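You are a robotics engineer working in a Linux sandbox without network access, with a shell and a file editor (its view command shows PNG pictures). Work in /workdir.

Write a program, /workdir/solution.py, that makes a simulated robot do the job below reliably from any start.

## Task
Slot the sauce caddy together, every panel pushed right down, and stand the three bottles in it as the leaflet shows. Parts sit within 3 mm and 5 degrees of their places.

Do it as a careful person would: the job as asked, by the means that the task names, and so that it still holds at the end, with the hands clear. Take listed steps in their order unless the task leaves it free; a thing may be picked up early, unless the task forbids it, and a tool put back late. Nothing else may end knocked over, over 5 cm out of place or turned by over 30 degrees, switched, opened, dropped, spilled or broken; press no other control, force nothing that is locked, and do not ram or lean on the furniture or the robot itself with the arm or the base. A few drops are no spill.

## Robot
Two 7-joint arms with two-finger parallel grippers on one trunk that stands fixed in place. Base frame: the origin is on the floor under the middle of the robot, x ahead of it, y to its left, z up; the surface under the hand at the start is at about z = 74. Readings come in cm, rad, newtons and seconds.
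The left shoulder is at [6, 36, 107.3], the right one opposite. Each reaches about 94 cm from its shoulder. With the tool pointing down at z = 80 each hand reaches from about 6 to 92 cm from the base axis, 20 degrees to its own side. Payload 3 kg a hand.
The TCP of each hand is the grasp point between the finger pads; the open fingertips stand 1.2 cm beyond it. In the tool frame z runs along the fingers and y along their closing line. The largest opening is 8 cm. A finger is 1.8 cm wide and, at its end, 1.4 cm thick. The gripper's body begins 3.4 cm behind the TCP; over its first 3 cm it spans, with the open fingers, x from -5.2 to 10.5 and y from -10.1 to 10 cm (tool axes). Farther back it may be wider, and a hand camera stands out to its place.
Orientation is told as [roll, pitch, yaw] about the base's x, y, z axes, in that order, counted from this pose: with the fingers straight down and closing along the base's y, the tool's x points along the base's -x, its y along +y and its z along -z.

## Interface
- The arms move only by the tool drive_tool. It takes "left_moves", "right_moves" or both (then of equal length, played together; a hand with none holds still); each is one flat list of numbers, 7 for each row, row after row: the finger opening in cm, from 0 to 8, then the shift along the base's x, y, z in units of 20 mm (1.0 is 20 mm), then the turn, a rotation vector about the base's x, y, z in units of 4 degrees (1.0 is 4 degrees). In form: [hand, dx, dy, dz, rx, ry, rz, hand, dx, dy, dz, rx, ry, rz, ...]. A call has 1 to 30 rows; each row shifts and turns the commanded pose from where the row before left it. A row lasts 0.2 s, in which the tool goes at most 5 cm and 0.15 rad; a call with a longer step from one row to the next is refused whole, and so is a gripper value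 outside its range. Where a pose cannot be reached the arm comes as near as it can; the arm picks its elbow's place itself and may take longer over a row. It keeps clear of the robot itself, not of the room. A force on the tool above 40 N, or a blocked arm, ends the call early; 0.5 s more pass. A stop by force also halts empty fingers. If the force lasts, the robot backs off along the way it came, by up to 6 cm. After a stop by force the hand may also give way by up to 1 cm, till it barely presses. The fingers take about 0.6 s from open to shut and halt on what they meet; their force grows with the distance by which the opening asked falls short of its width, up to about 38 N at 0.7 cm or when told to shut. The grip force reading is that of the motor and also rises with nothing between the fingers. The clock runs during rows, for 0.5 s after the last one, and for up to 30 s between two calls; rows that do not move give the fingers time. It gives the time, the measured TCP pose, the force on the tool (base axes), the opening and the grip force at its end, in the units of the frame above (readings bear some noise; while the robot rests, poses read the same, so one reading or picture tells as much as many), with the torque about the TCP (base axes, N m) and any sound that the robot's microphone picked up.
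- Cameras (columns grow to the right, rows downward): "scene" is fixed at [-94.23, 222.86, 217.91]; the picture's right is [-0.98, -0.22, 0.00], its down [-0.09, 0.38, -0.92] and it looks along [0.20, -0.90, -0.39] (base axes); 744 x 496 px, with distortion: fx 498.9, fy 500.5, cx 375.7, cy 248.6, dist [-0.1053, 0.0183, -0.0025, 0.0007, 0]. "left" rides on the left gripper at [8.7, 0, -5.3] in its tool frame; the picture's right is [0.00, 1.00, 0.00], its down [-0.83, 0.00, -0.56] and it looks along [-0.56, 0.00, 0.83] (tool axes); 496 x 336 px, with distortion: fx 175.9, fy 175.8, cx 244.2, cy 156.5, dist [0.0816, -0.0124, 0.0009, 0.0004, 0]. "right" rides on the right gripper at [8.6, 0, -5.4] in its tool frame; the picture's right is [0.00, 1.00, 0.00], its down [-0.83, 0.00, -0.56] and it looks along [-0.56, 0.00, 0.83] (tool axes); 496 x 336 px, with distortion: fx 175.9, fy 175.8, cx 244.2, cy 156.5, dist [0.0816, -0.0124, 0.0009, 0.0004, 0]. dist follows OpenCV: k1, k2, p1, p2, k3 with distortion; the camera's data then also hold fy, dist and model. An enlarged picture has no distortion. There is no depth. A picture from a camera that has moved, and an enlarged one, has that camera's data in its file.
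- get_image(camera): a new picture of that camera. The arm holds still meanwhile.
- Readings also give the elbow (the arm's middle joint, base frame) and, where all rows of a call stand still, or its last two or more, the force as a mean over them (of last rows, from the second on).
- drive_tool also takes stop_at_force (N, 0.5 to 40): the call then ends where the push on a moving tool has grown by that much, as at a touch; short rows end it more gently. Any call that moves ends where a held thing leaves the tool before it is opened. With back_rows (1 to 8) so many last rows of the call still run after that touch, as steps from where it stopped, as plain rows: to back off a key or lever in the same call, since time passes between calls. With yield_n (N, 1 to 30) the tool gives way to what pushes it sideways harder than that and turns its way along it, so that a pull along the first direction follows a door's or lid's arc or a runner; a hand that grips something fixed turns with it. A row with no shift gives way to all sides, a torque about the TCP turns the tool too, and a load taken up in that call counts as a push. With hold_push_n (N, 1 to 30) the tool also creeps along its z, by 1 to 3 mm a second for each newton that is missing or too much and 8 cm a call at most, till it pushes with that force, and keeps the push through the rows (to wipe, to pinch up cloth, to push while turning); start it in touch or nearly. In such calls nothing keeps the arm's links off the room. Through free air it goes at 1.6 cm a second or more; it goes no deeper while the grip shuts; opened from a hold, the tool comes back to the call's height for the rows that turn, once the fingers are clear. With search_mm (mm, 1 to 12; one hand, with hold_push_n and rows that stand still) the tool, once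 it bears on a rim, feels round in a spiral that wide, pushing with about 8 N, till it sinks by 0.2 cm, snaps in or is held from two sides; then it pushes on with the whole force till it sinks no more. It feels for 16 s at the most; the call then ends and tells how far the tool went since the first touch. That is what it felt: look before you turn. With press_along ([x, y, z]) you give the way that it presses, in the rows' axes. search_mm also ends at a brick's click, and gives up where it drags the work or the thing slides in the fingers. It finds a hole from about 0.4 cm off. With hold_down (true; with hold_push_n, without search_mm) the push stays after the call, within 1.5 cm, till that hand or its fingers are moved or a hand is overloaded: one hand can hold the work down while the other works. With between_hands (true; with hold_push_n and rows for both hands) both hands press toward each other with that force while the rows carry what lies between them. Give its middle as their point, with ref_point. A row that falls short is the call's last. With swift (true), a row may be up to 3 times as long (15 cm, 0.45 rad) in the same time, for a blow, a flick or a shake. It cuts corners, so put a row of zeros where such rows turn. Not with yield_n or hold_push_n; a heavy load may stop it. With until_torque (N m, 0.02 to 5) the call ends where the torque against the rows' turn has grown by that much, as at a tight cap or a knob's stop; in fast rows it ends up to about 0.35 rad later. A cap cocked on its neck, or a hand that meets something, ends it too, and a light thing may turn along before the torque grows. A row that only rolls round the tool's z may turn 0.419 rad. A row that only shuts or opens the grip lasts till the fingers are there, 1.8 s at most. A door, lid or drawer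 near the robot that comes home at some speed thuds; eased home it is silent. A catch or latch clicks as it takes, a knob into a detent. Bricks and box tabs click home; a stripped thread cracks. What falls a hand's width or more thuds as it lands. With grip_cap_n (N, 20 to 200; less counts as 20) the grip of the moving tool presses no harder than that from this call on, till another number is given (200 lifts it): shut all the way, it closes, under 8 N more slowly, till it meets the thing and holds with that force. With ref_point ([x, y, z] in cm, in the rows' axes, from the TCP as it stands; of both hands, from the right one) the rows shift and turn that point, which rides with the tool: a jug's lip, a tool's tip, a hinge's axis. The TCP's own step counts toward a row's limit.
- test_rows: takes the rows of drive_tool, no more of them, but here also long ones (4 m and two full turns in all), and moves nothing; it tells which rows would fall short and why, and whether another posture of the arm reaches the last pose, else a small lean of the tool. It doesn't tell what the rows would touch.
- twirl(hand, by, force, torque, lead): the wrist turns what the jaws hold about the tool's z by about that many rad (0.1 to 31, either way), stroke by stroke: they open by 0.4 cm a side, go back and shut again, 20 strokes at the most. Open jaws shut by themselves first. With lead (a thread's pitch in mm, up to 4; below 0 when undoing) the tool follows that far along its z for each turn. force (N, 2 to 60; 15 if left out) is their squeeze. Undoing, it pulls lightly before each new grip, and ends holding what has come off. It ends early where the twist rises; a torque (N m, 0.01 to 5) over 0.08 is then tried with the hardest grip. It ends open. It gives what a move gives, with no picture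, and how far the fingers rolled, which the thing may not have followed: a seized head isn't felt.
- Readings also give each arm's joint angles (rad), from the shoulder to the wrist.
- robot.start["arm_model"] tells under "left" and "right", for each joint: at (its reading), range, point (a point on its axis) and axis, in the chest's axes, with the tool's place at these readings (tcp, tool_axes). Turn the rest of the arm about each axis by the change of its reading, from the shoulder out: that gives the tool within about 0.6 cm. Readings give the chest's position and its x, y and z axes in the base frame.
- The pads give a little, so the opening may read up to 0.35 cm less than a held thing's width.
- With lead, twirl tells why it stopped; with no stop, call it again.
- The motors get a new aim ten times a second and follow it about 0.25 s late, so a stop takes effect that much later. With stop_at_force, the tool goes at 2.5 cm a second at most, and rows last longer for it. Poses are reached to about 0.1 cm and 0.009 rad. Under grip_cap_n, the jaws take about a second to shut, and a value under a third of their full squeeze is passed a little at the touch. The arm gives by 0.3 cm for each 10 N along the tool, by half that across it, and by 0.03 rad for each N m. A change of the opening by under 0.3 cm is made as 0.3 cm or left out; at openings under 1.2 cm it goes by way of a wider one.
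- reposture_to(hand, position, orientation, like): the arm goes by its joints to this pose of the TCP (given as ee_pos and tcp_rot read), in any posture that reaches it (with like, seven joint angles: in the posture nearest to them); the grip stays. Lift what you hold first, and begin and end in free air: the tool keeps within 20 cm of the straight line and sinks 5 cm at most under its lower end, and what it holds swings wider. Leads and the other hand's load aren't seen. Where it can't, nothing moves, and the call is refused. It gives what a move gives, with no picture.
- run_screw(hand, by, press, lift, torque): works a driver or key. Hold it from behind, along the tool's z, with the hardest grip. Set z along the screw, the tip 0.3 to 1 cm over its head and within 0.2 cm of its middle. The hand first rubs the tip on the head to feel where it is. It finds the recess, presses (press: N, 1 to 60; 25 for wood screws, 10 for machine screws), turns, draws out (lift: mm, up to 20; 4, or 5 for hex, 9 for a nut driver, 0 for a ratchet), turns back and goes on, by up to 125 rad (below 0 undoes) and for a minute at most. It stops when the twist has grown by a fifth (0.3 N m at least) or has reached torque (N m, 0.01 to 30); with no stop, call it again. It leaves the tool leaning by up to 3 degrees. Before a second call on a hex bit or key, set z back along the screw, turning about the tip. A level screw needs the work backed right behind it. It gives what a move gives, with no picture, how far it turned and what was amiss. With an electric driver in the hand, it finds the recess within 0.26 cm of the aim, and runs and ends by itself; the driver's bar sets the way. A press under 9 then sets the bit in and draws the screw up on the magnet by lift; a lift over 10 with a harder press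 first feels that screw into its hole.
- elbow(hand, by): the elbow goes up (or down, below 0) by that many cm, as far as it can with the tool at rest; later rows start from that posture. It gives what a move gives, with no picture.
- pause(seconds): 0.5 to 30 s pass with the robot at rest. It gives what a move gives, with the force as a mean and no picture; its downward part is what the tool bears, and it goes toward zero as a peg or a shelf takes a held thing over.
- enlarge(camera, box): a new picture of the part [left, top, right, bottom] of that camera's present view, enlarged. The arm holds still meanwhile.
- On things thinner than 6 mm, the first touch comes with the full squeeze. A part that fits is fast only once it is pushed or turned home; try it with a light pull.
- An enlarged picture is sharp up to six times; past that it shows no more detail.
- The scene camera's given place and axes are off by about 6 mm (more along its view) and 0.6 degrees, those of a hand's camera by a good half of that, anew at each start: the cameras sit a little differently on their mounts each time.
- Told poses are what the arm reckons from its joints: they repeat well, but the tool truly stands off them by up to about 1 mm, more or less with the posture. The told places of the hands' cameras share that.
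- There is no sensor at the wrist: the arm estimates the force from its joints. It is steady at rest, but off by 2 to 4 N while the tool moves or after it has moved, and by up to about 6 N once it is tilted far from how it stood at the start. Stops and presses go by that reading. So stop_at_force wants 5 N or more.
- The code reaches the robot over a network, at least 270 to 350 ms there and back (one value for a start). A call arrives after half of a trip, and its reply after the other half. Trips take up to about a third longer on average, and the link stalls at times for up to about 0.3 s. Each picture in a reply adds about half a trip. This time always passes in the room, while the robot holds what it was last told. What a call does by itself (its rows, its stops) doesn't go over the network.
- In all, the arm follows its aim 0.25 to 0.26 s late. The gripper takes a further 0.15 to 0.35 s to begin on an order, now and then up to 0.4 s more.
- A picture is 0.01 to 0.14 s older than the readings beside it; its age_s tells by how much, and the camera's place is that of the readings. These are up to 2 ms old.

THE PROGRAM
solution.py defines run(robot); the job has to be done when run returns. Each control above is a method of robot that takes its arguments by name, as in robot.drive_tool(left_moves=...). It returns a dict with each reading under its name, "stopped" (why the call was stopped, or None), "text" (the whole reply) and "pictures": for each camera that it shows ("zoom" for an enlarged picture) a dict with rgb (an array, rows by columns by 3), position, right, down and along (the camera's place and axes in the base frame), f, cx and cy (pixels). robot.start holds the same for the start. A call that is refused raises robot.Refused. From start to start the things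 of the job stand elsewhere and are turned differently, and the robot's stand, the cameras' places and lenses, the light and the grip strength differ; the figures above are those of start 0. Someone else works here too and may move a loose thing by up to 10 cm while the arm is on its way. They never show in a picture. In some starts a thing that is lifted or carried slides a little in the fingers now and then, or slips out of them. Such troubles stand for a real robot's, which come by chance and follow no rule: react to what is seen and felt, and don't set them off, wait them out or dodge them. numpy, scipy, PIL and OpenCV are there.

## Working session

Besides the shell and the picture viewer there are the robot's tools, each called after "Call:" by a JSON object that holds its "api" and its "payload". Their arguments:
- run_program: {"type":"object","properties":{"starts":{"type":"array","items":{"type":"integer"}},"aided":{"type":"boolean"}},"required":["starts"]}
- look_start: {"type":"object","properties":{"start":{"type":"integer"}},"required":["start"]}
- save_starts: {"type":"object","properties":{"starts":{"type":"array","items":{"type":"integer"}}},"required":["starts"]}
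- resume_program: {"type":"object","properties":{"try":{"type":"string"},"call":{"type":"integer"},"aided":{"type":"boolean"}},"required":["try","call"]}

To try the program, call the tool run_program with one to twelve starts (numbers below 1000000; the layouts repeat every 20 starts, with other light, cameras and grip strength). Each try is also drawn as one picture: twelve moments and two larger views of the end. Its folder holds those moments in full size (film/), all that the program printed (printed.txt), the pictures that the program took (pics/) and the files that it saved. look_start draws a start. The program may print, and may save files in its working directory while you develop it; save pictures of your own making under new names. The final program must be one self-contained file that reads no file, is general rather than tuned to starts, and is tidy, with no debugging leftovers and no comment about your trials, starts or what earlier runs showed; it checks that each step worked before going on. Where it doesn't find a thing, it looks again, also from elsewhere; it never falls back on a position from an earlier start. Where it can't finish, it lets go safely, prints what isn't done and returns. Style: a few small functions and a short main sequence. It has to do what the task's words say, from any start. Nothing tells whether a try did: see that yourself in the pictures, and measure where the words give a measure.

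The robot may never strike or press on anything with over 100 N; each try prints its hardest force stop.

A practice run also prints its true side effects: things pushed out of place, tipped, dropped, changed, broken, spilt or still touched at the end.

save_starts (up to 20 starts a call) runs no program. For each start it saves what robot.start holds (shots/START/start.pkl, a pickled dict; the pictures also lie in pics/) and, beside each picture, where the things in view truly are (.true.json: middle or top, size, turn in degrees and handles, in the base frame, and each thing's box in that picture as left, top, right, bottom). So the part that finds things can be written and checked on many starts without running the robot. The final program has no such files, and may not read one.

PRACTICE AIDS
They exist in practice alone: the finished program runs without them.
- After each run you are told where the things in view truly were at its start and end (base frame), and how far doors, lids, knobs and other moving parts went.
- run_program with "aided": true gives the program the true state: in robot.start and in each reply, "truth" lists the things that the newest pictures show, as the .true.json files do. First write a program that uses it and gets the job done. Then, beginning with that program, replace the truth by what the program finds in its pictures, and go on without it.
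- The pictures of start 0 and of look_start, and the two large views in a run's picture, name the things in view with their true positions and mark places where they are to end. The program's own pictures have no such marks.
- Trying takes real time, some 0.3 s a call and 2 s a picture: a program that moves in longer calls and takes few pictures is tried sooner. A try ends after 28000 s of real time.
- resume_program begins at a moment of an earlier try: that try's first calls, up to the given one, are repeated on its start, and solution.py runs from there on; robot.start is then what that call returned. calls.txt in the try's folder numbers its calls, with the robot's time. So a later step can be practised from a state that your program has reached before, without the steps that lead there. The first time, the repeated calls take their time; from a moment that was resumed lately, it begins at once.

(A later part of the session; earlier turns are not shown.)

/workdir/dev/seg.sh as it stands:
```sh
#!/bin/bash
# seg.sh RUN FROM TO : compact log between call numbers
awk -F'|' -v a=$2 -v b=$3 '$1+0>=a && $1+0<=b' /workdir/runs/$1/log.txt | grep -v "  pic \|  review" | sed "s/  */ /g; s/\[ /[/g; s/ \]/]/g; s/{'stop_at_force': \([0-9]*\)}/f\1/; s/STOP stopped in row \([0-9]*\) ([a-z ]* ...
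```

Call:
{"api": "run_program", "payload": {"starts": [68,69,70,71,72,73,74,75,76,77,78,79], "aided": true}}

```text
start 68: the program ran to its end; ended at 1377 s after 638 calls; force stops 2, the hardest at 40 N; side effects: none; picture: runs/041_start68/film.png
truly, at the start (base frame, cm): caddy floor middle [57.8, 2.7, 74.7], turned -82.0 degrees; end panel middle [47.8, 41.0, 78.2], turned -89.0 degrees; divider panel middle [48.0, 31.8, 78.2], turned -89.0 degrees; divider panel middle [48.1, 27.2, 78.2], turned -89.0 degrees; end panel middle [47.9, 36.4, 78.2], turned -89.0 degrees; side rail middle [49.1, -26.0, 77.7], turned -93.0 degrees; side rail middle [55.1, -26.3, 77.7], turned -93.0 degrees; handle panel middle [63.1, -26.7, 81.5], turned -93.0 degrees; ketchup bottle middle [65.6, 27.1, 82.1], turned -89.0 degrees; mustard bottle middle [68.1, 45.2, 82.1], turned -93.0 degrees; mayonnaise bottle middle [65.4, 34.6, 82.1], turned -89.0 degrees; caddy divider board middle [54.4, 34.3, 75.4], turned -89.0 degrees; caddy rail board middle [59.1, -26.5, 75.2], turned -93.0 degrees
truly, at the end (base frame, cm): caddy floor middle [57.9, 2.9, 74.7], turned -81.0 degrees; end panel middle [59.4, -7.2, 77.6], turned -81.0 degrees; divider panel middle [57.4, 6.2, 77.6], turned -81.0 degrees; divider panel middle [58.4, -0.5, 77.6], turned -81.0 degrees; end panel middle [56.3, 12.9, 77.6], turned -81.0 degrees; side rail middle [64.0, 3.8, 78.2], turned -81.0 degrees; side rail middle [51.8, 1.9, 78.2], turned -81.0 degrees; handle panel middle [57.9, 2.9, 82.0], turned -81.0 degrees; ketchup bottle middle [53.8, 9.1, 82.6], turned -142.0 degrees; mustard bottle middle [54.7, 2.4, 82.6], turned 83.0 degrees; mayonnaise bottle middle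 [55.7, -4.4, 82.6], turned -150.0 degrees; dehumidifier fan middle [68.0, -74.0, 91.0], turned to -0.0 degrees (shut 0.0, open 360.0); caddy divider board middle [54.4, 34.4, 75.4], turned -89.0 degrees; caddy rail board middle [59.1, -26.5, 75.2], turned -93.0 degrees
truly, parts that move: dehumidifier fan turns from 0 (shut) to 360 (open) degrees: -0 at the start, -0 to -0 on the way, -0 at the end
Setback: the left hand was stopped on its way.
Setback: the right hand was stopped on its way.
Setback: the right hand was stopped on its way.
Setback: the left hand was stopped on its way.
Setback: the left hand was stopped on its way.

start 69: the program ran to its end; ended at 1297 s after 628 calls; force stops 0; side effects: none; picture: runs/041_start69/film.png
truly, at the start (base frame, cm): caddy floor middle [58.0, 6.0, 74.7], turned -90.0 degrees; end panel middle [49.3, 40.0, 78.2], turned -91.0 degrees; divider panel middle [49.1, 30.8, 78.2], turned -91.0 degrees; divider panel middle [49.0, 26.2, 78.2], turned -91.0 degrees; end panel middle [49.2, 35.4, 78.2], turned -91.0 degrees; side rail middle [48.6, -20.5, 77.7], turned -91.0 degrees; side rail middle [54.6, -20.6, 77.7], turned -91.0 degrees; handle panel middle [62.6, -20.7, 81.5], turned -91.0 degrees; ketchup bottle middle [65.2, 22.3, 82.1], turned 8.0 degrees; mustard bottle middle [61.9, 43.1, 82.1], turned -156.0 degrees; mayonnaise bottle middle [66.7, 32.7, 82.1], turned -91.0 degrees; caddy divider board middle [55.7, 32.9, 75.4], turned -91.0 degrees; caddy rail board middle [58.6, -20.6, 75.2], turned -91.0 degrees; sauce caddy leaflet middle [86.1, 5.3, 87.3], turned -90.0 degrees
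truly, at the end (base frame, cm): caddy floor middle [58.1, 5.9, 74.7], turned -90.0 degrees; end panel middle [58.1, -4.3, 77.6], turned 90.0 degrees; divider panel middle [58.1, 9.3, 77.6], turned -90.0 degrees; divider panel middle [58.1, 2.5, 77.6], turned -90.0 degrees; end panel middle [58.1, 16.1, 77.6], turned -90.0 degrees; side rail middle [64.3, 5.9, 78.2], turned -90.0 degrees; side rail middle [51.9, 5.8, 78.2], turned 90.0 degrees; handle panel middle [58.1, 5.9, 82.0], turned -90.0 degrees; ketchup bottle middle [55.1, 12.6, 82.6], turned 82.0 degrees; mustard bottle middle [55.0, 5.9, 82.6], turned -131.0 degrees; mayonnaise bottle middle [55.1, -1.0, 82.6], turned -137.0 degrees; dehumidifier fan middle [68.0, -74.0, 91.0], turned to -0.0 degrees (shut 0.0, open 360.0); caddy divider board middle [55.6, 32.9, 75.4], turned -91.0 degrees
truly, parts that move: dehumidifier fan turns from 0 (shut) to 360 (open) degrees: -0 at the start, -0 to -0 on the way, -0 at the end
Setback: the left hand was stopped on its way.
Setback: the right hand was stopped on its way.
Setback: the right hand was stopped on its way.
Setback: the left hand was stopped on its way.
Setback: the ketchup bottle stands 4 mm off its place.
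Setback: the left hand was stopped on its way.
Setback: the mayonnaise bottle stands 3 mm off its place.

start 70: the program ran to its end; ended at 1172 s after 563 calls; force stops 0; side effects: none; picture: runs/041_start70/film.png
truly, at the start (base frame, cm): caddy floor middle [63.4, 6.5, 74.7], turned -92.0 degrees; end panel middle [51.0, 40.3, 78.2], turned -90.0 degrees; divider panel middle [51.0, 31.1, 78.2], turned -90.0 degrees; divider panel middle [51.1, 26.5, 78.2], turned -90.0 degrees; end panel middle [51.0, 35.7, 78.2], turned -90.0 degrees; side rail middle [52.4, -23.3, 77.7], turned -85.0 degrees; side rail middle [58.3, -22.7, 77.7], turned -85.0 degrees; handle panel middle [66.3, -21.9, 81.5], turned -85.0 degrees; ketchup bottle middle [64.2, 23.9, 82.1], turned 35.0 degrees; mustard bottle middle [64.0, 44.7, 82.1], turned 42.0 degrees; mayonnaise bottle middle [68.5, 33.5, 82.1], turned -90.0 degrees; caddy divider board middle [57.5, 33.4, 75.4], turned -90.0 degrees; caddy rail board middle [62.3, -22.3, 75.2], turned -85.0 degrees
truly, at the end (base frame, cm): caddy floor middle [64.0, 6.6, 74.7], turned -91.0 degrees; end panel middle [64.3, 16.7, 77.6], turned -91.0 degrees; divider panel middle [64.0, 3.2, 77.6], turned -91.0 degrees; divider panel middle [64.1, 10.0, 77.6], turned -91.0 degrees; end panel middle [63.8, -3.6, 77.6], turned -91.0 degrees; side rail middle [70.3, 6.4, 78.2], turned -91.0 degrees; side rail middle [57.8, 6.7, 78.2], turned -91.0 degrees; handle panel middle [64.0, 6.5, 82.0], turned -91.0 degrees; ketchup bottle middle [61.0, 13.5, 82.6], turned 83.0 degrees; mustard bottle middle [60.9, 6.6, 82.6], turned 41.0 degrees; mayonnaise bottle middle [60.8, -0.1, 82.6], turned 114.0 degrees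; caddy divider board middle [57.5, 33.5, 75.4], turned -90.0 degrees; dehumidifier fan middle [73.0, -74.0, 91.0], turned to -0.0 degrees (shut 0.0, open 360.0)
truly, parts that move: dehumidifier fan turns from 0 (shut) to 360 (open) degrees: -0 at the start, -0 to -0 on the way, -0 at the end
Setback: the left hand was stopped on its way.
Setback: the right hand was stopped on its way.
Setback: the right hand was stopped on its way.
Setback: the left hand was stopped on its way.
Setback: the mustard bottle stands 2 mm off its place.
Setback: the left hand was stopped on its way.

start 71: the program ran to its end; ended at 1296 s after 607 calls; force stops 0; side effects: none; picture: runs/041_start71/film.png
truly, at the start (base frame, cm): caddy floor middle [60.0, -5.4, 74.7], turned -89.0 degrees; end panel middle [48.8, 30.7, 78.2], turned -93.0 degrees; divider panel middle [48.3, 21.5, 78.2], turned -93.0 degrees; divider panel middle [48.1, 16.9, 78.2], turned -93.0 degrees; end panel middle [48.5, 26.1, 78.2], turned -93.0 degrees; side rail middle [47.0, -33.0, 77.7], turned -105.0 degrees; side rail middle [52.8, -34.6, 77.7], turned -105.0 degrees; handle panel middle [60.6, -36.6, 81.5], turned -105.0 degrees; ketchup bottle middle [61.2, 13.1, 82.1], turned -49.0 degrees; mustard bottle middle [69.1, 34.0, 82.1], turned 147.0 degrees; mayonnaise bottle middle [65.9, 23.0, 82.1], turned -93.0 degrees; caddy divider board middle [54.9, 23.5, 75.4], turned -93.0 degrees; caddy rail board middle [56.7, -35.6, 75.2], turned -105.0 degrees; sauce caddy leaflet middle [86.8, -3.2, 87.3], turned -97.0 degrees
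truly, at the end (base frame, cm): caddy floor middle [60.1, -5.4, 74.7], turned -88.0 degrees; end panel middle [60.5, -15.6, 77.6], turned -88.0 degrees; divider panel middle [60.1, -2.0, 77.6], turned -88.0 degrees; divider panel middle [60.3, -8.8, 77.6], turned -88.0 degrees; end panel middle [59.9, 4.7, 77.7], turned 92.0 degrees; side rail middle [66.4, -5.3, 78.2], turned 92.0 degrees; side rail middle [54.0, -5.6, 78.2], turned -88.0 degrees; handle panel middle [60.2, -5.5, 82.0], turned -88.0 degrees; ketchup bottle middle [56.9, 1.4, 82.6], turned 128.0 degrees; mustard bottle middle [57.0, -5.5, 82.6], turned 35.0 degrees; mayonnaise bottle middle [57.2, -12.4, 82.6], turned -151.0 degrees; caddy rail board middle [56.7, -35.6, 75.2], turned -105.0 degrees; caddy divider board middle [54.9, 23.7, 75.4], turned -93.0 degrees; dehumidifier fan middle [68.0, -84.0, 91.0], turned to -0.0 degrees (shut 0.0, open 360.0)
truly, parts that move: dehumidifier fan turns from 0 (shut) to 360 (open) degrees: -0 at the start, -0 to -0 on the way, -0 at the end
Setback: the left hand was stopped on its way.
Setback: the left hand was stopped on its way.
Setback: the right hand was stopped on its way.
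Setback: the right hand was stopped on its way.
Setback: the left hand was stopped on its way.
Setback: the ketchup bottle stands 3 mm off its place.
Setback: the left hand was stopped on its way.
Setback: no grip on the mustard bottle leaves the hand room.

start 72: the program ran to its end; ended at 1396 s after 661 calls; force stops 0; side effects: none; picture: runs/041_start72/film.png
truly, at the start (base frame, cm): caddy floor middle [53.3, 5.6, 74.7], turned -88.0 degrees; end panel middle [43.6, 40.2, 78.2], turned -88.0 degrees; divider panel middle [43.9, 31.0, 78.2], turned -88.0 degrees; divider panel middle [44.1, 26.4, 78.2], turned -88.0 degrees; end panel middle [43.8, 35.6, 78.2], turned -88.0 degrees; side rail middle [42.5, -21.3, 77.7], turned -89.0 degrees; side rail middle [48.5, -21.1, 77.7], turned -89.0 degrees; handle panel middle [56.5, -20.9, 81.5], turned -89.0 degrees; ketchup bottle middle [57.5, 24.1, 82.1], turned 111.0 degrees; mustard bottle middle [53.5, 55.0, 76.4], turned -178.0 degrees; mayonnaise bottle middle [61.3, 33.9, 82.1], turned -88.0 degrees; caddy divider board middle [50.3, 33.5, 75.4], turned -88.0 degrees; sauce caddy leaflet middle [85.0, 9.4, 87.3], turned -89.0 degrees; caddy rail board middle [52.5, -21.0, 75.2], turned -89.0 degrees
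truly, at the end (base frame, cm): caddy floor middle [53.2, 5.7, 74.7], turned -88.0 degrees; end panel middle [53.5, -4.5, 77.6], turned -88.0 degrees; divider panel middle [53.3, 2.3, 77.6], turned -88.0 degrees; divider panel middle [53.0, 9.1, 77.6], turned -88.0 degrees; end panel middle [52.8, 15.9, 77.6], turned -88.0 degrees; side rail middle [59.3, 5.9, 78.2], turned -88.0 degrees; side rail middle [47.0, 5.5, 78.2], turned -88.0 degrees; handle panel middle [53.1, 5.7, 82.0], turned -88.0 degrees; ketchup bottle middle [49.9, 12.3, 82.6], turned 160.0 degrees; mustard bottle middle [50.1, 5.5, 82.6], turned 91.0 degrees; mayonnaise bottle middle [50.3, -1.2, 82.6], turned -177.0 degrees; dehumidifier fan middle [63.0, -74.0, 91.0], turned to -0.0 degrees (shut 0.0, open 360.0); caddy divider board middle [50.3, 33.9, 75.4], turned -89.0 degrees
truly, parts that move: dehumidifier fan turns from 0 (shut) to 360 (open) degrees: -0 at the start, -0 to -0 on the way, -0 at the end
Setback: the left hand was stopped on its way.
Setback: the right hand was stopped on its way.
Setback: the right hand was stopped on its way.
Setback: the left hand was stopped on its way.
Setback: the left hand was stopped on its way.
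Setback: the mayonnaise bottle stands 3 mm off its place.

start 73: the program ran to its end; ended at 1233 s after 588 calls; force stops 0; side effects: none; picture: runs/041_start73/film.png
truly, at the start (base frame, cm): caddy floor middle [54.9, -4.0, 74.7], turned 87.0 degrees; end panel middle [43.5, 30.9, 78.2], turned -90.0 degrees; divider panel middle [43.5, 21.7, 78.2], turned -90.0 degrees; divider panel middle [43.5, 17.1, 78.2], turned -90.0 degrees; end panel middle [43.5, 26.3, 78.2], turned -90.0 degrees; side rail middle [40.0, -30.6, 77.7], turned -114.0 degrees; side rail middle [45.5, -33.0, 77.7], turned -114.0 degrees; handle panel middle [52.8, -36.3, 81.5], turned -114.0 degrees; ketchup bottle middle [58.0, 15.8, 82.1], turned -122.0 degrees; mustard bottle middle [55.0, 46.3, 76.4], turned 1.0 degrees; mayonnaise bottle middle [61.0, 24.0, 82.1], turned -90.0 degrees; caddy divider board middle [50.0, 24.0, 75.4], turned -90.0 degrees; sauce caddy leaflet middle [79.0, -3.9, 87.3], turned -93.0 degrees; caddy rail board middle [49.1, -34.7, 75.2], turned -114.0 degrees
truly, at the end (base frame, cm): caddy floor middle [54.9, -4.0, 74.7], turned 87.0 degrees; end panel middle [54.3, -14.2, 77.6], turned -93.0 degrees; divider panel middle [55.0, -0.6, 77.6], turned -93.0 degrees; divider panel middle [54.7, -7.4, 77.6], turned -93.0 degrees; end panel middle [55.4, 6.2, 77.6], turned -93.0 degrees; side rail middle [61.0, -4.3, 78.2], turned 87.0 degrees; side rail middle [48.7, -3.6, 78.2], turned -93.0 degrees; handle panel middle [54.8, -4.0, 82.0], turned 87.0 degrees; ketchup bottle middle [52.2, 2.9, 82.6], turned -73.0 degrees; mustard bottle middle [51.8, -4.0, 82.6], turned 140.0 degrees; mayonnaise bottle middle [51.3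, -10.4, 82.6], turned -147.0 degrees; caddy rail board middle [49.1, -34.7, 75.2], turned -114.0 degrees; dehumidifier fan middle [63.0, -84.0, 91.0], turned to -0.0 degrees (shut 0.0, open 360.0); caddy divider board middle [50.0, 24.2, 75.4], turned -90.0 degrees
truly, parts that move: dehumidifier fan turns from 0 (shut) to 360 (open) degrees: -0 at the start, -0 to -0 on the way, -0 at the end
Setback: the left hand was stopped on its way.
Setback: the right hand was stopped on its way.
Setback: the right hand was stopped on its way.
Setback: the left hand was stopped on its way.
Setback: the left hand was stopped on its way.

start 74: the program ran to its end; ended at 1167 s after 552 calls; force stops 1, the hardest at 40 N; side effects: none; picture: runs/041_start74/film.png
truly, at the start (base frame, cm): caddy floor middle [57.5, -0.2, 74.7], turned 176.0 degrees; end panel middle [47.8, 34.6, 78.2], turned -91.0 degrees; divider panel middle [47.7, 25.4, 78.2], turned -91.0 degrees; divider panel middle [47.6, 20.8, 78.2], turned -91.0 degrees; end panel middle [47.8, 30.0, 78.2], turned -91.0 degrees; side rail middle [47.3, -26.8, 77.7], turned -93.0 degrees; side rail middle [53.3, -27.1, 77.7], turned -93.0 degrees; handle panel middle [61.3, -27.5, 81.5], turned -93.0 degrees; ketchup bottle middle [64.9, 16.9, 82.1], turned 143.0 degrees; mustard bottle middle [69.5, 38.8, 82.1], turned -172.0 degrees; mayonnaise bottle middle [65.2, 27.5, 82.1], turned -91.0 degrees; caddy divider board middle [54.2, 27.6, 75.4], turned -91.0 degrees; caddy rail board middle [57.3, -27.3, 75.2], turned -93.0 degrees
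truly, at the end (base frame, cm): caddy floor middle [57.5, 0.0, 74.7], turned 176.0 degrees; end panel middle [47.4, 0.7, 77.6], turned 176.0 degrees; divider panel middle [54.1, 0.2, 77.6], turned 176.0 degrees; divider panel middle [61.0, -0.3, 77.6], turned -4.0 degrees; end panel middle [67.7, -0.7, 77.6], turned 176.0 degrees; side rail middle [57.9, 6.2, 78.2], turned -4.0 degrees; side rail middle [57.2, -6.3, 78.2], turned 176.0 degrees; handle panel middle [57.6, 0.0, 82.0], turned 176.0 degrees; ketchup bottle middle [50.5, -2.6, 82.6], turned 84.0 degrees; mustard bottle middle [57.4, -3.1, 82.6], turned 109.0 degrees; mayonnaise bottle middle [64.1, -3.6, 82.6], turned -55.0 degrees; caddy divider board middle [54.3, 27.8, 75.4], turned -91.0 degrees; dehumidifier fan middle [68.0, -79.0, 91.0], turned to -0.0 degrees (shut 0.0, open 360.0); caddy rail board middle [57.5, -27.3, 75.2], turned -93.0 degrees
truly, parts that move: dehumidifier fan turns from 0 (shut) to 360 (open) degrees: -0 at the start, -0 to -0 on the way, -0 at the end
Setback: the left hand was stopped on its way.
Setback: the right hand was stopped on its way.
Setback: the right hand was stopped on its way.
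Setback: the left hand was stopped on its way.
Setback: the ketchup bottle stands 2 mm off its place.
Setback: the left hand was stopped on its way.

start 75: the program ran to its end; ended at 1442 s after 706 calls; force stops 0; side effects: none; picture: runs/041_start75/film.png
truly, at the start (base frame, cm): caddy floor middle [58.9, -6.2, 74.7], turned -100.0 degrees; end panel middle [48.5, 30.9, 78.2], turned -90.0 degrees; divider panel middle [48.5, 21.7, 78.2], turned -90.0 degrees; divider panel middle [48.5, 17.1, 78.2], turned -90.0 degrees; end panel middle [48.5, 26.3, 78.2], turned -90.0 degrees; side rail middle [49.2, -35.7, 77.7], turned -89.0 degrees; side rail middle [55.2, -35.6, 77.7], turned -89.0 degrees; handle panel middle [63.2, -35.5, 81.5], turned -89.0 degrees; ketchup bottle middle [62.1, 14.2, 82.1], turned -47.0 degrees; mustard bottle middle [80.5, 41.2, 76.4], turned -61.0 degrees; mayonnaise bottle middle [66.0, 24.0, 82.1], turned -90.0 degrees; caddy divider board middle [55.0, 24.0, 75.4], turned -90.0 degrees; caddy rail board middle [59.2, -35.5, 75.2], turned -89.0 degrees; sauce caddy leaflet middle [87.5, -4.1, 87.3], turned -89.0 degrees
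truly, at the end (base frame, cm): caddy floor middle [59.1, -6.4, 74.7], turned -100.0 degrees; end panel middle [57.4, -16.5, 77.6], turned -100.0 degrees; divider panel middle [59.7, -3.1, 77.6], turned -100.0 degrees; divider panel middle [58.5, -9.8, 77.6], turned -100.0 degrees; end panel middle [60.8, 3.6, 77.7], turned -100.0 degrees; side rail middle [65.2, -7.5, 78.2], turned -100.0 degrees; side rail middle [53.0, -5.4, 78.2], turned -100.0 degrees; handle panel middle [59.1, -6.5, 82.0], turned 80.0 degrees; ketchup bottle middle [57.2, 0.7, 82.6], turned 51.0 degrees; mustard bottle middle [56.3, -5.9, 82.6], turned -139.0 degrees; mayonnaise bottle middle [55.0, -12.2, 82.6], turned -52.0 degrees; caddy rail board middle [59.2, -35.5, 75.2], turned -89.0 degrees; caddy divider board middle [55.0, 24.2, 75.4], turned -90.0 degrees; dehumidifier fan middle [68.0, -84.0, 91.0], turned to -0.0 degrees (shut 0.0, open 360.0)
truly, parts that move: dehumidifier fan turns from 0 (shut) to 360 (open) degrees: -0 at the start, -0 to -0 on the way, -0 at the end
Setback: the left hand was stopped on its way.
Setback: the right hand was stopped on its way.
Setback: the right hand was stopped on its way.
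Setback: the left hand was stopped on its way.
Setback: the ketchup bottle stands 8 mm off its place.
Setback: the mustard bottle stands 2 mm off its place.
Setback: the right hand was stopped on its way.
Setback: the left hand was stopped on its way.
Setback: the left hand does not get where it should.
Setback: the left hand does not get where it should.
Setback: the left hand does not get where it should.
Setback: the left hand does not get where it should.
Setback: the left hand does not get where it should.
Setback: the left hand does not get where it should.
Setback: the mayonnaise bottle stands 4 mm off its place.
Stopped: eight tries at the mayonnaise bottle failed. Not done: ketchup bottle, mustard bottle, mayonnaise bottle

start 76: the program ran to its end; ended at 1551 s after 701 calls; force stops 0; side effects: none; picture: runs/041_start76/film.png
truly, at the start (base frame, cm): caddy floor middle [49.8, -14.1, 74.7], turned -99.0 degrees; end panel middle [36.9, 20.4, 78.2], turned -88.0 degrees; divider panel middle [37.1, 11.2, 78.2], turned -88.0 degrees; divider panel middle [37.2, 6.6, 78.2], turned -88.0 degrees; end panel middle [37.0, 15.8, 78.2], turned -88.0 degrees; side rail middle [36.4, -41.6, 77.7], turned -90.0 degrees; side rail middle [42.4, -41.6, 77.7], turned -90.0 degrees; handle panel middle [50.4, -41.6, 81.5], turned -90.0 degrees; ketchup bottle middle [58.4, 4.3, 82.1], turned 178.0 degrees; mustard bottle middle [69.3, 25.9, 76.4], turned 92.0 degrees; mayonnaise bottle middle [54.5, 13.9, 82.1], turned -88.0 degrees; caddy divider board middle [43.5, 13.6, 75.4], turned -88.0 degrees; caddy rail board middle [46.4, -41.6, 75.2], turned -90.0 degrees; sauce caddy leaflet middle [75.2, -13.5, 87.3], turned -91.0 degrees
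truly, at the end (base frame, cm): caddy floor middle [49.8, -14.2, 74.7], turned -99.0 degrees; end panel middle [48.3, -24.3, 77.6], turned -99.0 degrees; divider panel middle [50.3, -10.8, 77.6], turned -98.0 degrees; divider panel middle [49.3, -17.5, 77.6], turned -98.0 degrees; end panel middle [51.4, -4.1, 77.6], turned -98.0 degrees; side rail middle [56.0, -15.1, 78.2], turned 81.0 degrees; side rail middle [43.7, -13.3, 78.2], turned -99.0 degrees; handle panel middle [49.8, -14.2, 82.0], turned -99.0 degrees; ketchup bottle middle [64.9, 3.9, 76.4], turned -8.0 degrees; mustard bottle middle [46.8, -13.8, 82.6], turned -93.0 degrees; mayonnaise bottle middle [45.7, -20.5, 82.6], turned -51.0 degrees; caddy rail board middle [46.2, -41.6, 75.2], turned -90.0 degrees
Setback: the left hand was stopped on its way.
Setback: the left hand was stopped on its way.
Setback: the right hand was stopped on its way.
Setback: the right hand was stopped on its way.
Setback: the left hand was stopped on its way.
Setback: no grip on the ketchup bottle leaves the hand room.
Setback: the left hand was stopped on its way.
Setback: no grip on the mustard bottle leaves the hand room.
Setback: no grip on the ketchup bottle leaves the hand room.
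Setback: the mustard bottle stands 3 mm off its place.
Setback: the left hand was stopped on its way.
Setback: no grip on the ketchup bottle leaves the hand room.
Setback: no grip on the ketchup bottle leaves the hand room.
Setback: no grip on the ketchup bottle leaves the hand room.
Setback: no grip on the ketchup bottle leaves the hand room.
Setback: no grip on the ketchup bottle leaves the hand room.
Stopped: eight tries at the ketchup bottle failed. Not done: ketchup bottle, mayonnaise bottle

start 77: the program ran to its end; ended at 1261 s after 591 calls; force stops 1, the hardest at 40 N; side effects: none; picture: runs/041_start77/film.png
truly, at the start (base frame, cm): caddy floor middle [54.1, -12.3, 74.7], turned -13.0 degrees; end panel middle [48.5, 33.0, 78.2], turned -91.0 degrees; divider panel middle [48.3, 23.8, 78.2], turned -91.0 degrees; divider panel middle [48.2, 19.2, 78.2], turned -91.0 degrees; end panel middle [48.4, 28.4, 78.2], turned -91.0 degrees; side rail middle [51.6, -41.1, 77.7], turned -86.0 degrees; side rail middle [57.6, -40.7, 77.7], turned -86.0 degrees; handle panel middle [65.6, -40.2, 81.5], turned -86.0 degrees; ketchup bottle middle [65.3, 15.1, 82.1], turned 26.0 degrees; mustard bottle middle [68.0, 33.7, 82.1], turned 80.0 degrees; mayonnaise bottle middle [65.9, 25.7, 82.1], turned -91.0 degrees; caddy divider board middle [54.9, 26.0, 75.4], turned -91.0 degrees; caddy rail board middle [61.6, -40.5, 75.2], turned -86.0 degrees
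truly, at the end (base frame, cm): caddy floor middle [54.2, -12.3, 74.7], turned -13.0 degrees; end panel middle [64.1, -14.6, 77.6], turned 167.0 degrees; divider panel middle [50.9, -11.6, 77.6], turned 167.0 degrees; divider panel middle [57.5, -13.1, 77.6], turned 167.0 degrees; end panel middle [44.3, -10.0, 77.6], turned 167.0 degrees; side rail middle [55.6, -6.3, 78.2], turned 167.0 degrees; side rail middle [52.8, -18.4, 78.2], turned -13.0 degrees; handle panel middle [54.2, -12.3, 82.0], turned 167.0 degrees; ketchup bottle middle [46.9, -13.7, 82.6], turned -32.0 degrees; mustard bottle middle [53.5, -15.3, 82.6], turned -115.0 degrees; mayonnaise bottle middle [60.1, -16.8, 82.6], turned -64.0 degrees; caddy rail board middle [61.5, -40.5, 75.2], turned -87.0 degrees; caddy divider board middle [54.9, 25.9, 75.4], turned -91.0 degrees; dehumidifier fan middle [68.0, -84.0, 91.0], turned to -0.0 degrees (shut 0.0, open 360.0)
truly, parts that move: dehumidifier fan turns from 0 (shut) to 360 (open) degrees: -0 at the start, -0 to -0 on the way, -0 at the end
Setback: the left hand was stopped on its way.
Setback: the right hand was stopped on its way.
Setback: the right hand was stopped on its way.
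Setback: the left hand was stopped on its way.
Setback: the mustard bottle stands 5 mm off its place.
Setback: the left hand was stopped on its way.
Setback: the mustard bottle stands 2 mm off its place.

start 78: the program ran to its end; ended at 3340 s after 1642 calls; force stops 0; side effects: sc white on the floor; picture: runs/041_start78/film.png
truly, at the start (base frame, cm): caddy floor middle [68.9, -16.1, 74.7], turned -86.0 degrees; end panel middle [56.2, 21.4, 78.2], turned -92.0 degrees; divider panel middle [55.9, 12.2, 78.2], turned -92.0 degrees; divider panel middle [55.7, 7.6, 78.2], turned -92.0 degrees; end panel middle [56.0, 16.8, 78.2], turned -92.0 degrees; side rail middle [57.3, -45.7, 77.7], turned -94.0 degrees; side rail middle [63.2, -46.1, 77.7], turned -94.0 degrees; handle panel middle [71.2, -46.7, 81.5], turned -94.0 degrees; ketchup bottle middle [77.7, 6.0, 82.1], turned -91.0 degrees; mustard bottle middle [74.2, 24.4, 82.1], turned -13.0 degrees; mayonnaise bottle middle [73.4, 13.8, 82.1], turned -92.0 degrees; caddy divider board middle [62.4, 14.2, 75.4], turned -92.0 degrees; caddy rail board middle [67.2, -46.4, 75.2], turned -94.0 degrees
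truly, at the end (base frame, cm): caddy floor middle [64.8, -16.2, 74.7], turned -87.0 degrees; end panel middle [65.5, -26.4, 77.6], turned -87.0 degrees; divider panel middle [65.1, -19.6, 77.6], turned 93.0 degrees; divider panel middle [64.7, -12.9, 77.6], turned -87.0 degrees; end panel middle [64.3, -6.1, 77.6], turned -87.0 degrees; side rail middle [71.0, -15.9, 78.2], turned -87.0 degrees; side rail middle [58.7, -16.6, 78.2], turned -87.0 degrees; handle panel middle [64.9, -16.3, 82.0], turned -87.0 degrees; ketchup bottle middle [76.6, -7.8, 76.4], turned -177.0 degrees; mustard bottle middle [61.9, -16.4, 82.6], turned 171.0 degrees; mayonnaise bottle middle [48.7, -40.8, 2.4], turned 71.0 degrees; caddy rail board middle [67.4, -46.4, 75.2], turned -93.0 degrees
Setback: the right hand was stopped on its way.
Setback: the right hand was stopped on its way.
Setback: the right hand was stopped on its way.
Setback: the left hand was stopped on its way.
Setback: no grip on the ketchup bottle leaves the hand room.
Setback: the left hand was stopped on its way.
Setback: the left hand was stopped on its way.
Setback: the mayonnaise bottle is not to be seen.
Setback: the mayonnaise bottle is not to be seen.
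Setback: the mayonnaise bottle is no longer where it was.
Setback: the mayonnaise bottle is not to be seen.
Setback: the mayonnaise bottle is not to be seen.
Setback: the mayonnaise bottle is not to be seen.
Setback: the mayonnaise bottle is not to be seen.
Stopped: eight tries at the mayonnaise bottle failed. Not done: ketchup bottle, mustard bottle, mayonnaise bottle

start 79: the program ran to its end; ended at 1339 s after 621 calls; force stops 0; side effects: none; picture: runs/041_start79/film.png
truly, at the start (base frame, cm): caddy floor middle [57.9, -11.9, 74.7], turned -78.0 degrees; end panel middle [47.2, 24.6, 78.2], turned -86.0 degrees; divider panel middle [47.8, 15.5, 78.2], turned -86.0 degrees; divider panel middle [48.2, 10.9, 78.2], turned -86.0 degrees; end panel middle [47.5, 20.1, 78.2], turned -86.0 degrees; side rail middle [46.8, -40.9, 77.7], turned -86.0 degrees; side rail middle [52.8, -40.5, 77.7], turned -86.0 degrees; handle panel middle [60.7, -40.0, 81.5], turned -86.0 degrees; ketchup bottle middle [65.7, 11.6, 82.1], turned -86.0 degrees; mustard bottle middle [63.4, 28.1, 82.1], turned -66.0 degrees; mayonnaise bottle middle [65.1, 19.0, 82.1], turned -86.0 degrees; caddy divider board middle [54.2, 18.2, 75.4], turned -86.0 degrees; sauce caddy leaflet middle [86.3, -8.6, 87.3], turned -89.0 degrees; caddy rail board middle [56.8, -40.3, 75.2], turned -86.0 degrees
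truly, at the end (base frame, cm): caddy floor middle [58.0, -11.9, 74.7], turned -78.0 degrees; end panel middle [55.8, -1.9, 77.6], turned -78.0 degrees; divider panel middle [57.3, -8.6, 77.6], turned -77.0 degrees; divider panel middle [58.7, -15.2, 77.6], turned -78.0 degrees; end panel middle [60.2, -21.9, 77.7], turned -77.0 degrees; side rail middle [64.1, -10.6, 78.2], turned -78.0 degrees; side rail middle [52.0, -13.3, 78.2], turned -78.0 degrees; handle panel middle [58.0, -11.9, 82.0], turned -78.0 degrees; ketchup bottle middle [53.6, -6.1, 82.6], turned -135.0 degrees; mustard bottle middle [55.0, -12.5, 82.6], turned -33.0 degrees; mayonnaise bottle middle [56.5, -19.4, 82.6], turned 89.0 degrees; caddy rail board middle [56.8, -40.3, 75.2], turned -86.0 degrees
Setback: the right hand was stopped on its way.
Setback: the right hand was stopped on its way.
Setback: the right hand was stopped on its way.
Setback: the left hand was stopped on its way.
Setback: the mustard bottle stands 4 mm off its place.
Setback: the left hand was stopped on its way.
```

```bash
cd /workdir; python3 dev/digest.py 041_start75 041_start76 041_start78 | sed 's/.*| ket/| ket/' | cut -c1-1500; for r in 68 74 77; do grep -B3 "passed its limit" runs/041_start$r/log.txt | sed "s/  */ /g" | cut -c1-170; done
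```

```text
##### 041_start75
| ket DROP@417 f:ket(61,10,77 t90 0.78 e0.1) r14 MEET UNW UNW 0.77 !484[ketchup stands 8 mm off its place] 0.13 | mus l14 MEET 0.24 !548[mustard stands 2 mm off its place] r6 SLIP@559 f:mus(56,-6,75 t0 0.73 e0.1 seated) r6 0.04 | may DROP@615 f:may(65,12,76 t50 0.77 e0.1) l12 !643[left hand does not get where it sh] l12 !649[left hand does not get where it sh] l12 !655[left hand does not get where it sh] l12 !661[left hand does not get where it sh] l12 !667[left hand does not get where it sh] l12 !673[left hand does not get where it sh] l12 0.42 !698[mayonnaise stands 4 mm off its pla] real 3237 s cpu 507 s
##### 041_start76
| ket !685[no grip on ketchup leaves hand roo] !687[no grip on ketchup leaves hand roo] !689[no grip on ketchup leaves hand roo] !691[no grip on ketchup leaves hand roo] !693[no grip on ketchup leaves hand roo] real 3337 s cpu 559 s
##### 041_start78
| ket DROP@449 nf0.55 f:ket(76,-1,77 t90 0.62 e0.7) !491[no grip on ketchup leaves hand roo] | mus SLIP@506 f:mus(73,20,75 t0 0.81 e0.1) 0.12 | may DROP@562 nf0.34 nf0.43 nf0.43 nf0.45 nf0.35 nf0.37 UNW nf0.4  nf0.28 !722[mayonnaise is not to be seen] nf0.36 nf0.43 nf0.39 UNW nf0.44 nf0.38 nf0.41 nf0.43 nf0.27 !879[mayonnaise is not to be seen] nf0.35 UNW nf0.42 nf0.41 nf0.48 nf0.37 UNW nf0.36 f:may(80,10,77 t90 0.51 e73.8) l15 !1021[mayonnaise is no longer where it w] nf0.41 nf0.44 nf0.45 nf0.49 nf0.46 nf0.41 nf0.3  nf0.43 !1174[mayonnaise is not to be seen] nf0.43 nf0.43 nf0.42 nf0.47 nf0.4  nf0.41 nf0.3  nf0.42 !1327[mayonnaise is not to be seen] nf0.41 nf0.41 nf0.42 nf0.48 nf0.45 nf0.43 nf0.26 nf0.42 !1480[mayonnaise is not to be seen] nf0.44 nf0.41 nf0.43 nf0.51 nf0.4  nf0.4  nf0.25 nf0.42 !1634[mayonnaise is not to be seen] real 5273 s cpu 1422 s
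304|695 drive l 9 {'stop_at_force': 14} [59.22 13.41 82.23] [8.48 0.29 0. ] F [1.4, 0.7, 1.9] w 0.0 23.2 STOP stopped in row 8 (left hand): the force on the tool changed 
305|696 drive l 1 [59.11 13.56 84.07] [ 8.54 -0.23 0. ] F [0.7, -0.6, 0.0] w 0.0 23.2 
306|697 drive l 4 [52.96 12.55 82.99] [ 8.54 -0.29 -0.11] F [0.8, 0.0, 3.4] w 0.0 23.6 
307|699 drive l 9 {'stop_at_force': 14} [52.98 12.59 82.22] [ 8.54 -0.11 -0.11] F [1.1, 0.2, 2.2] w 0.0 1.6 STOP stopped in row 5 (left hand): the force on the tool passe
--
471|1058 drive l 12 {'stop_at_force': 14} [53.18 -8.11 82.23] [-81.3 -0.11 0.11] F [0.1, -0.7, 2.8] w 0.0 23.2 STOP stopped in row 11 (left hand): the force on the tool c
472|1060 drive l 1 [53.03 -8.05 84.13] [-81.82 -0.11 0.11] F [0.4, -1.9, 2.2] w 0.0 23.1 
473|1063 drive l 12 [50.1 12.16 84.04] [-81.82 -0.11 0.11] F [0.8, -0.8, 2.6] w 0.0 23.2 
474|1065 drive l 12 {'stop_at_force': 14} [50.1 12.13 82.24] [-81.82 -0.11 0.23] F [0.1, -0.1, 3.3] w 0.9 0.1 STOP stopped in row 8 (left hand): the force on the tool pas
138|300 drive r 9 {'stop_at_force': 14} [61.2 2.66 82.2 ] [86.52 0. -0.11] F [0.2, 0.5, 1.7] w 0.0 27.5 STOP stopped in row 9 (right hand): the force on the tool changed 
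139|301 drive r 1 [60.94 2.81 84.09] [86. 0. 0.] F [0.1, -0.4, 0.2] w 0.0 27.6 
140|303 drive r 4 [60.54 -3.41 82.96] [86. 0. -0.11] F [1.2, 2.6, 0.4] w 0.0 27.2 
141|305 drive r 9 {'stop_at_force': 14} [60.57 -3.43 82.23] [86. 0. -0.23] F [1.3, 1.2, 1.9] w 0.22 0.1 STOP stopped in row 5 (right hand): the force on the tool passed i
81|172 drive l 3 [ 57.52 -13.07 83.53] [-103.3 0.11 0.11] F [-0.2, -0.8, -0.4] w 1.82 0.1 
82|174 drive l 4 [ 57.55 -13.09 83.62] [-103.3 0.11 0.11] F [-0.5, -0.6, -0.5] w 0.0 26.5 
83|175 drive l 3 [ 58.22 -10.01 82.9 ] [-103.19 0. 0.11] F [-0.5, -1.1, -0.2] w 0.0 26.7 
84|178 drive l 9 {'stop_at_force': 14} [ 58.33 -10.05 82.18] [-103.3 -0.11 0.11] F [0.2, -1.5, -1.4] w 0.99 0.2 STOP stopped in row 8 (left hand): the force on the tool p
```

```bash
cd /workdir; grep -n "TROUBLE\|INDUCED" runs/041_start75/log.txt | tail -14 | cut -c1-100; n=$(grep "does not get where" runs/041_start75/log.txt | head -1 | cut -d'|' -f1); dev/seg.sh 041_start75 $((n-14)) $((n+12)) 260
```

```text
543:417|895 INDUCED [58.61  4.96 98.84]
545:418|902 TROUBLE the left hand was stopped on its way
628:484|1050 TROUBLE the ketchup bottle stands 8 mm off its place
724:548|1173 TROUBLE the mustard bottle stands 2 mm off its place
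739:559|1191 TROUBLE the right hand was stopped on its way
811:615|1294 INDUCED [61.66  9.41 95.55]
813:616|1302 TROUBLE the left hand was stopped on its way
838:643|1356 TROUBLE the left hand does not get where it should
846:649|1363 TROUBLE the left hand does not get where it should
854:655|1370 TROUBLE the left hand does not get where it should
862:661|1376 TROUBLE the left hand does not get where it should
870:667|1383 TROUBLE the left hand does not get where it should
878:673|1390 TROUBLE the left hand does not get where it should
917:698|1432 TROUBLE the mayonnaise bottle stands 4 mm off its place
629|1319 l 6 [51.7 21.39 95.96] [-14.78 -10.08 -0.17] F [0.5, -1.7, -0.6] w 1.2 0.0 
632|1323 l 9 [65.64 21.42 97.94] [-44.81 15.13 0.23] F [-0.7, -1.1, -0.2] w 1.2 0.0 
635|1326 l 9 [65.67 9.4 100.] [0.29 19.82 0.4] F [0.4, -2.4, 0.0] w 1.2 0.0 
638|1330 l 7 [65.7 -2.61 98.01] [30.31 15.18 0.23] F [2.0, -0.7, -0.2] w 1.2 0.1 
639|1330 floor [59.24 -6.45 74.64 -99.57 -0. 0.] 0.68
639|1330 search mayonnaise bottle [64.52 12.42 75.67 -85.12 49.85 -0.65] 0.77 False [0.77 0.77 0.67 0.46 0.35] [-0.08 -0.01 -0.05] t50
640|1330 plan mayonnaise bottle left 11.7 grip [0. 0. 11.95 0. -30. 0.] pick [65.43 3.33 83.38 -111.3 14.35 -23.64] place [55.05 -12.64 87.29 -9.57 -30. 0.] 1 1
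641|1354 l 23 [68.27 1.06 95.65] [-74.31 14.38 -17.42] F [0.8, -2.0, 0.5] w 5.2 0.2 
642|1355 l 6 [68.17 1.38 95.46] [-80.5 14.5 -17.99] F [0.3, -2.2, -0.1] w 5.2 0.1 
643|1356 l 5 [68.17 1.57 95.32] [-83.71 14.5 -18.51] F [0.3, -1.2, 0.2] w 5.2 0.1 
643|1356 TROUBLE the left hand does not get where it should
643|1356 ===== mayonnaise bottle
644|1357 l 1 [68.17 1.58 95.32] [-83.59 14.5 -18.51] F [0.3, -1.3, 0.1] w 5.2 0.1 
645|1358 r 1 [44.03 -50.03 107.93] [-0.11 0.11 0.] F [-2.4, -2.4, -1.6] w 4.9 0.0 
646|1358 plan mayonnaise bottle left 11.7 grip [0. 0. 11.95 0. -30. 0.] pick [65.43 3.33 83.38 -111.3 14.35 -23.64] place [55.05 -12.64 87.29 -9.57 -30. 0.] 1 1
647|1361 l 7 [67.96 2.03 95.04] [-91.73 14.21 -19.88] F [0.4, -1.8, -0.2] w 5.2 0.0 
648|1362 l 3 [67.99 2.16 95.05] [-94.42 14.21 -20.51] F [0.5, -1.3, 1.0] w 5.2 0.0 
649|1363 l 3 [67.95 2.37 94.91] [-97. 14.61 -20.97] F [0.7, -2.0, 0.8] w 5.2 0.0 
649|1363 TROUBLE the left hand does not get where it should
649|1363 ===== mayonnaise bottle
650|1364 l 1 [67.94 2.35 94.91] [-97. 14.5 -20.97] F [0.7, -2.1, 0.8] w 5.2 0.1 
651|1365 r 1 [44.03 -50.03 107.92] [-0.11 0.11 0.] F [-2.4, -2.0, -1.4] w 4.9 0.0 
652|1365 plan mayonnaise bottle left 11.7 grip [0. 0. 11.95 0. -30. 0.] pick [65.43 3.33 83.38 -111.3 14.35 -23.64] place [55.05 -12.64 87.29 -9.57 -30. 0.] 1 1
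653|1368 l 5 [67.97 2.35 94.77] [-99.41 14.38 -21.43] F [1.3, -2.2, 0.4] w 5.2 0.1 
654|1369 l 2 [67.93 2.48 94.78] [-100.5 14.21 -21.77] F [1.0, -2.4, 1.0] w 5.2 0.0 
655|1370 l 2 [67.91 2.49 94.75] [-101.3 14.21 -21.83] F [1.2, -2.0, 0.1] w 5.2 0.0 
655|1370 TROUBLE the left hand does not get where it should
655|1370 ===== mayonnaise bottle
```

```bash
cd /workdir; dev/seg.sh 041_start76 0 700 150 | grep "INDUCED\|search\|TROUBLE\|drag\|shove\|leaflet\| shift" | tail -42 | head -32; dev/seg.sh 041_start78 440 565 150 | grep "INDUCED\|carry\|search\|plan"; grep "  pic" runs/041_start76/log.txt | awk -F'|' '$1>440 && $1<480'
```

```text
22|33 leaflet [65.67 -13.28 74.27 -90.64 -0. -29.5] 0.89
31|53 search handle panel [50.32 -41.55 74.77 90.02 -0. 0.] 0.63 False [0.63 0.55 0.52 0.41 0.4] [0.08 -0.05 0.13] t0
31|53 search side rail [36.34 -41.54 74.77 90.12 -0. 0.] 0.84 False [0.84 0.78 0.32 0.22 0.21] [0.06 -0.06 0.13] t0
31|53 search side rail [42.33 -41.57 74.77 90.12 -0. 0.] 0.78 False [0.84 0.78 0.32 0.22 0.21] [0.07 -0.03 0.13] t0
63|117 search divider panel [37.31 6.61 75.87 1.8 -0. 0.] 0.67 False [0.67 0.64 0.35 0.34 0.34] [-0.11 -0.01 0.08] t0
63|117 search divider panel [37.15 11.21 75.87 1.81 -0. 0.] 0.64 False [0.67 0.64 0.35 0.34 0.34] [-0.05 -0.01 0.08] t0
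63|117 search end panel [36.85 20.41 75.87 1.8 -0. 0.] 0.71 False [0.71 0.63 0.59 0.56 0.42] [0.05 -0.01 0.08] t0
63|117 search end panel [36.99 15.8 75.87 1.69 -0. 0.] 0.63 False [0.7 0.63 0.61 0.56 0.42] [0.01 0. 0.08] t0
63|117 search ketchup bottle [58.54 4.45 74.68 1.8 -0. 0.] 0.78 False [0.78 0.35 0.15 0.13 0.11] [-0.14 -0.15 0.17] t0
63|117 search mustard bottle NOT FOUND [0.36 0.36 0.06 0.05 0.05]
63|117 search mayonnaise bottle [54.56 14.05 74.78 -0.25 -0. 0.] 0.79 False [0.79 0.39 0.36 0.35 0.34] [-0.06 -0.15 0.07] t0
72|148 search mustard bottle NOT FOUND [0.3 0.3 0.26 0.07 0.07]
90|169 search mustard bottle [61.82 25.95 76.06 13.63 88.24 12.65] 0.73 False [0.73 0.73 0.41 0.26 0.04] [0.24 -0.17 0.12] t90
155|311 TROUBLE the left hand was stopped on its way
179|344 search end panel [41.26 0.27 75.23 0.03 -7.48 88.99] 0.77 False [0.77 0.76 0.46 0.44 0.42] [0.04 -0.02 0.13] t89
241|503 INDUCED [49.38 -3.69 83.61]
242|511 TROUBLE the left hand was stopped on its way
266|545 search end panel [46.98 -1.44 75.62 -10.19 0.15 89.93] 0.73 False [0.73 0.55 0.49 0.44 0.36] [0.11 -0.05 0.08] t90
345|734 INDUCED [44.42 -37.97 92.39]
346|742 TROUBLE the right hand was stopped on its way
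369|770 search side rail [43.89 -28.6 78.97 -90.23 21.45 3.72] 0.81 False [0.81 0.81 0.65 0.55 0.51] [-0.01 0.03 0.13] t21
407|876 INDUCED [42.42 -25.71 89.15]
408|884 TROUBLE the right hand was stopped on its way
436|931 search side rail [42.23 -24.77 79.69 -89.98 23.8 1.89] 0.81 False [0.81 0.76 0.62 0.55 0.42] [0.06 0. 0.15] t24
476|1046 INDUCED [51.6 -2.88 98.19]
477|1054 TROUBLE the left hand was stopped on its way
508|1118 search ketchup bottle [63.81 -3.33 76.08 20.67 87.18 -68.62] 0.76 False [0.76 0.37 0.35 0.32 0.16] [0.01 -0.02 0.19] t90
508|1118 TROUBLE no grip on the ketchup bottle leaves the hand room
540|1199 INDUCED [52.09 -4.12 102.25]
541|1207 TROUBLE the left hand was stopped on its way
573|1274 search mustard bottle [59.44 -0.81 77.15 -70.12 89.65 -153.13] 0.77 False [0.77 0.3 0.3 0.28 0.12] [0.08 0.12 0.09] t92
573|1274 TROUBLE no grip on the mustard bottle leaves the hand room
449|993 carry [91. 92. 95. 95. 101. 101.]
449|993 INDUCED [72.39 0.83 93.79]
473|1024 search ketchup bottle NOT FOUND [0.55 0.53 0.25 0.2 0.17]
491|1060 search ketchup bottle [76.06 -0.57 76.75 125.07 80.57 -151.45] 0.62 False [0.62 0.55 0.46 0.24 0.1] [-0.23 -0.09 0.69] t90
494|1079 plan mustard bottle left 1.5 grip [0. 0. 11.95 0. -0. 0.] pick [74.23 24.62 86.79 -30.09 -0. 0.] place [61.63 -16.3 87.34 2.96 -0. 0.] 57 57
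505|1094 carry [90. 100. 103. 103. 103. 100. 93. 94. 95. 101. 102. 102. 102.]
529|1126 search mustard bottle [72.69 19.97 74.88 -1.57 -0. 0.] 0.81 False [0.81 0.81 0.14 0.1 0.06] [0.01 -0.07 -0.03] t0
530|1126 plan mustard bottle left 1.49 grip [0. 0. 11.95 0. -0. 0.] pick [72.69 19.97 86.83 -31.57 -0. 0.] place [61.62 -16.28 87.35 2.92 -0. 0.] 63 6
540|1152 carry [101. 104. 104. 104. 101. 94. 94. 95. 96. 103. 103. 103. 103.]
552|1182 plan mayonnaise bottle left 4.05 grip [0. 0. 11.95 0. -15. 0.] pick [73.38 13.94 86.84 -47.19 -15. 0.] place [62.14 -23.19 87.28 -87. -15. 0.
562|1199 carry [91. 91. 92. 94. 96. 102. 103. 103. 103.]
562|1199 INDUCED [62. -23.15 102.21]
442|974   pic 106 left
442|974   pick view [ 42.4  -24.7   79.65 -89.96  23.93   1.64] 0.91 true [-0.12 -0.06  0.19] t24
447|982   pic 107 left
450|986   pic 108 left
452|990   pic 109 left
468|1036   pic 110 left
468|1036   pick view [ 58.52   4.32  74.5  -59.71  -0.     0.  ] 0.7 true [-0.12  0.08  0.35] t0
470|1038   pic 111 left
470|1038   pick view [ 58.5    4.36  74.64 -61.56  -0.     0.  ] 0.78 true [-0.1   0.04  0.21] t0
475|1046   pic 112 left
```

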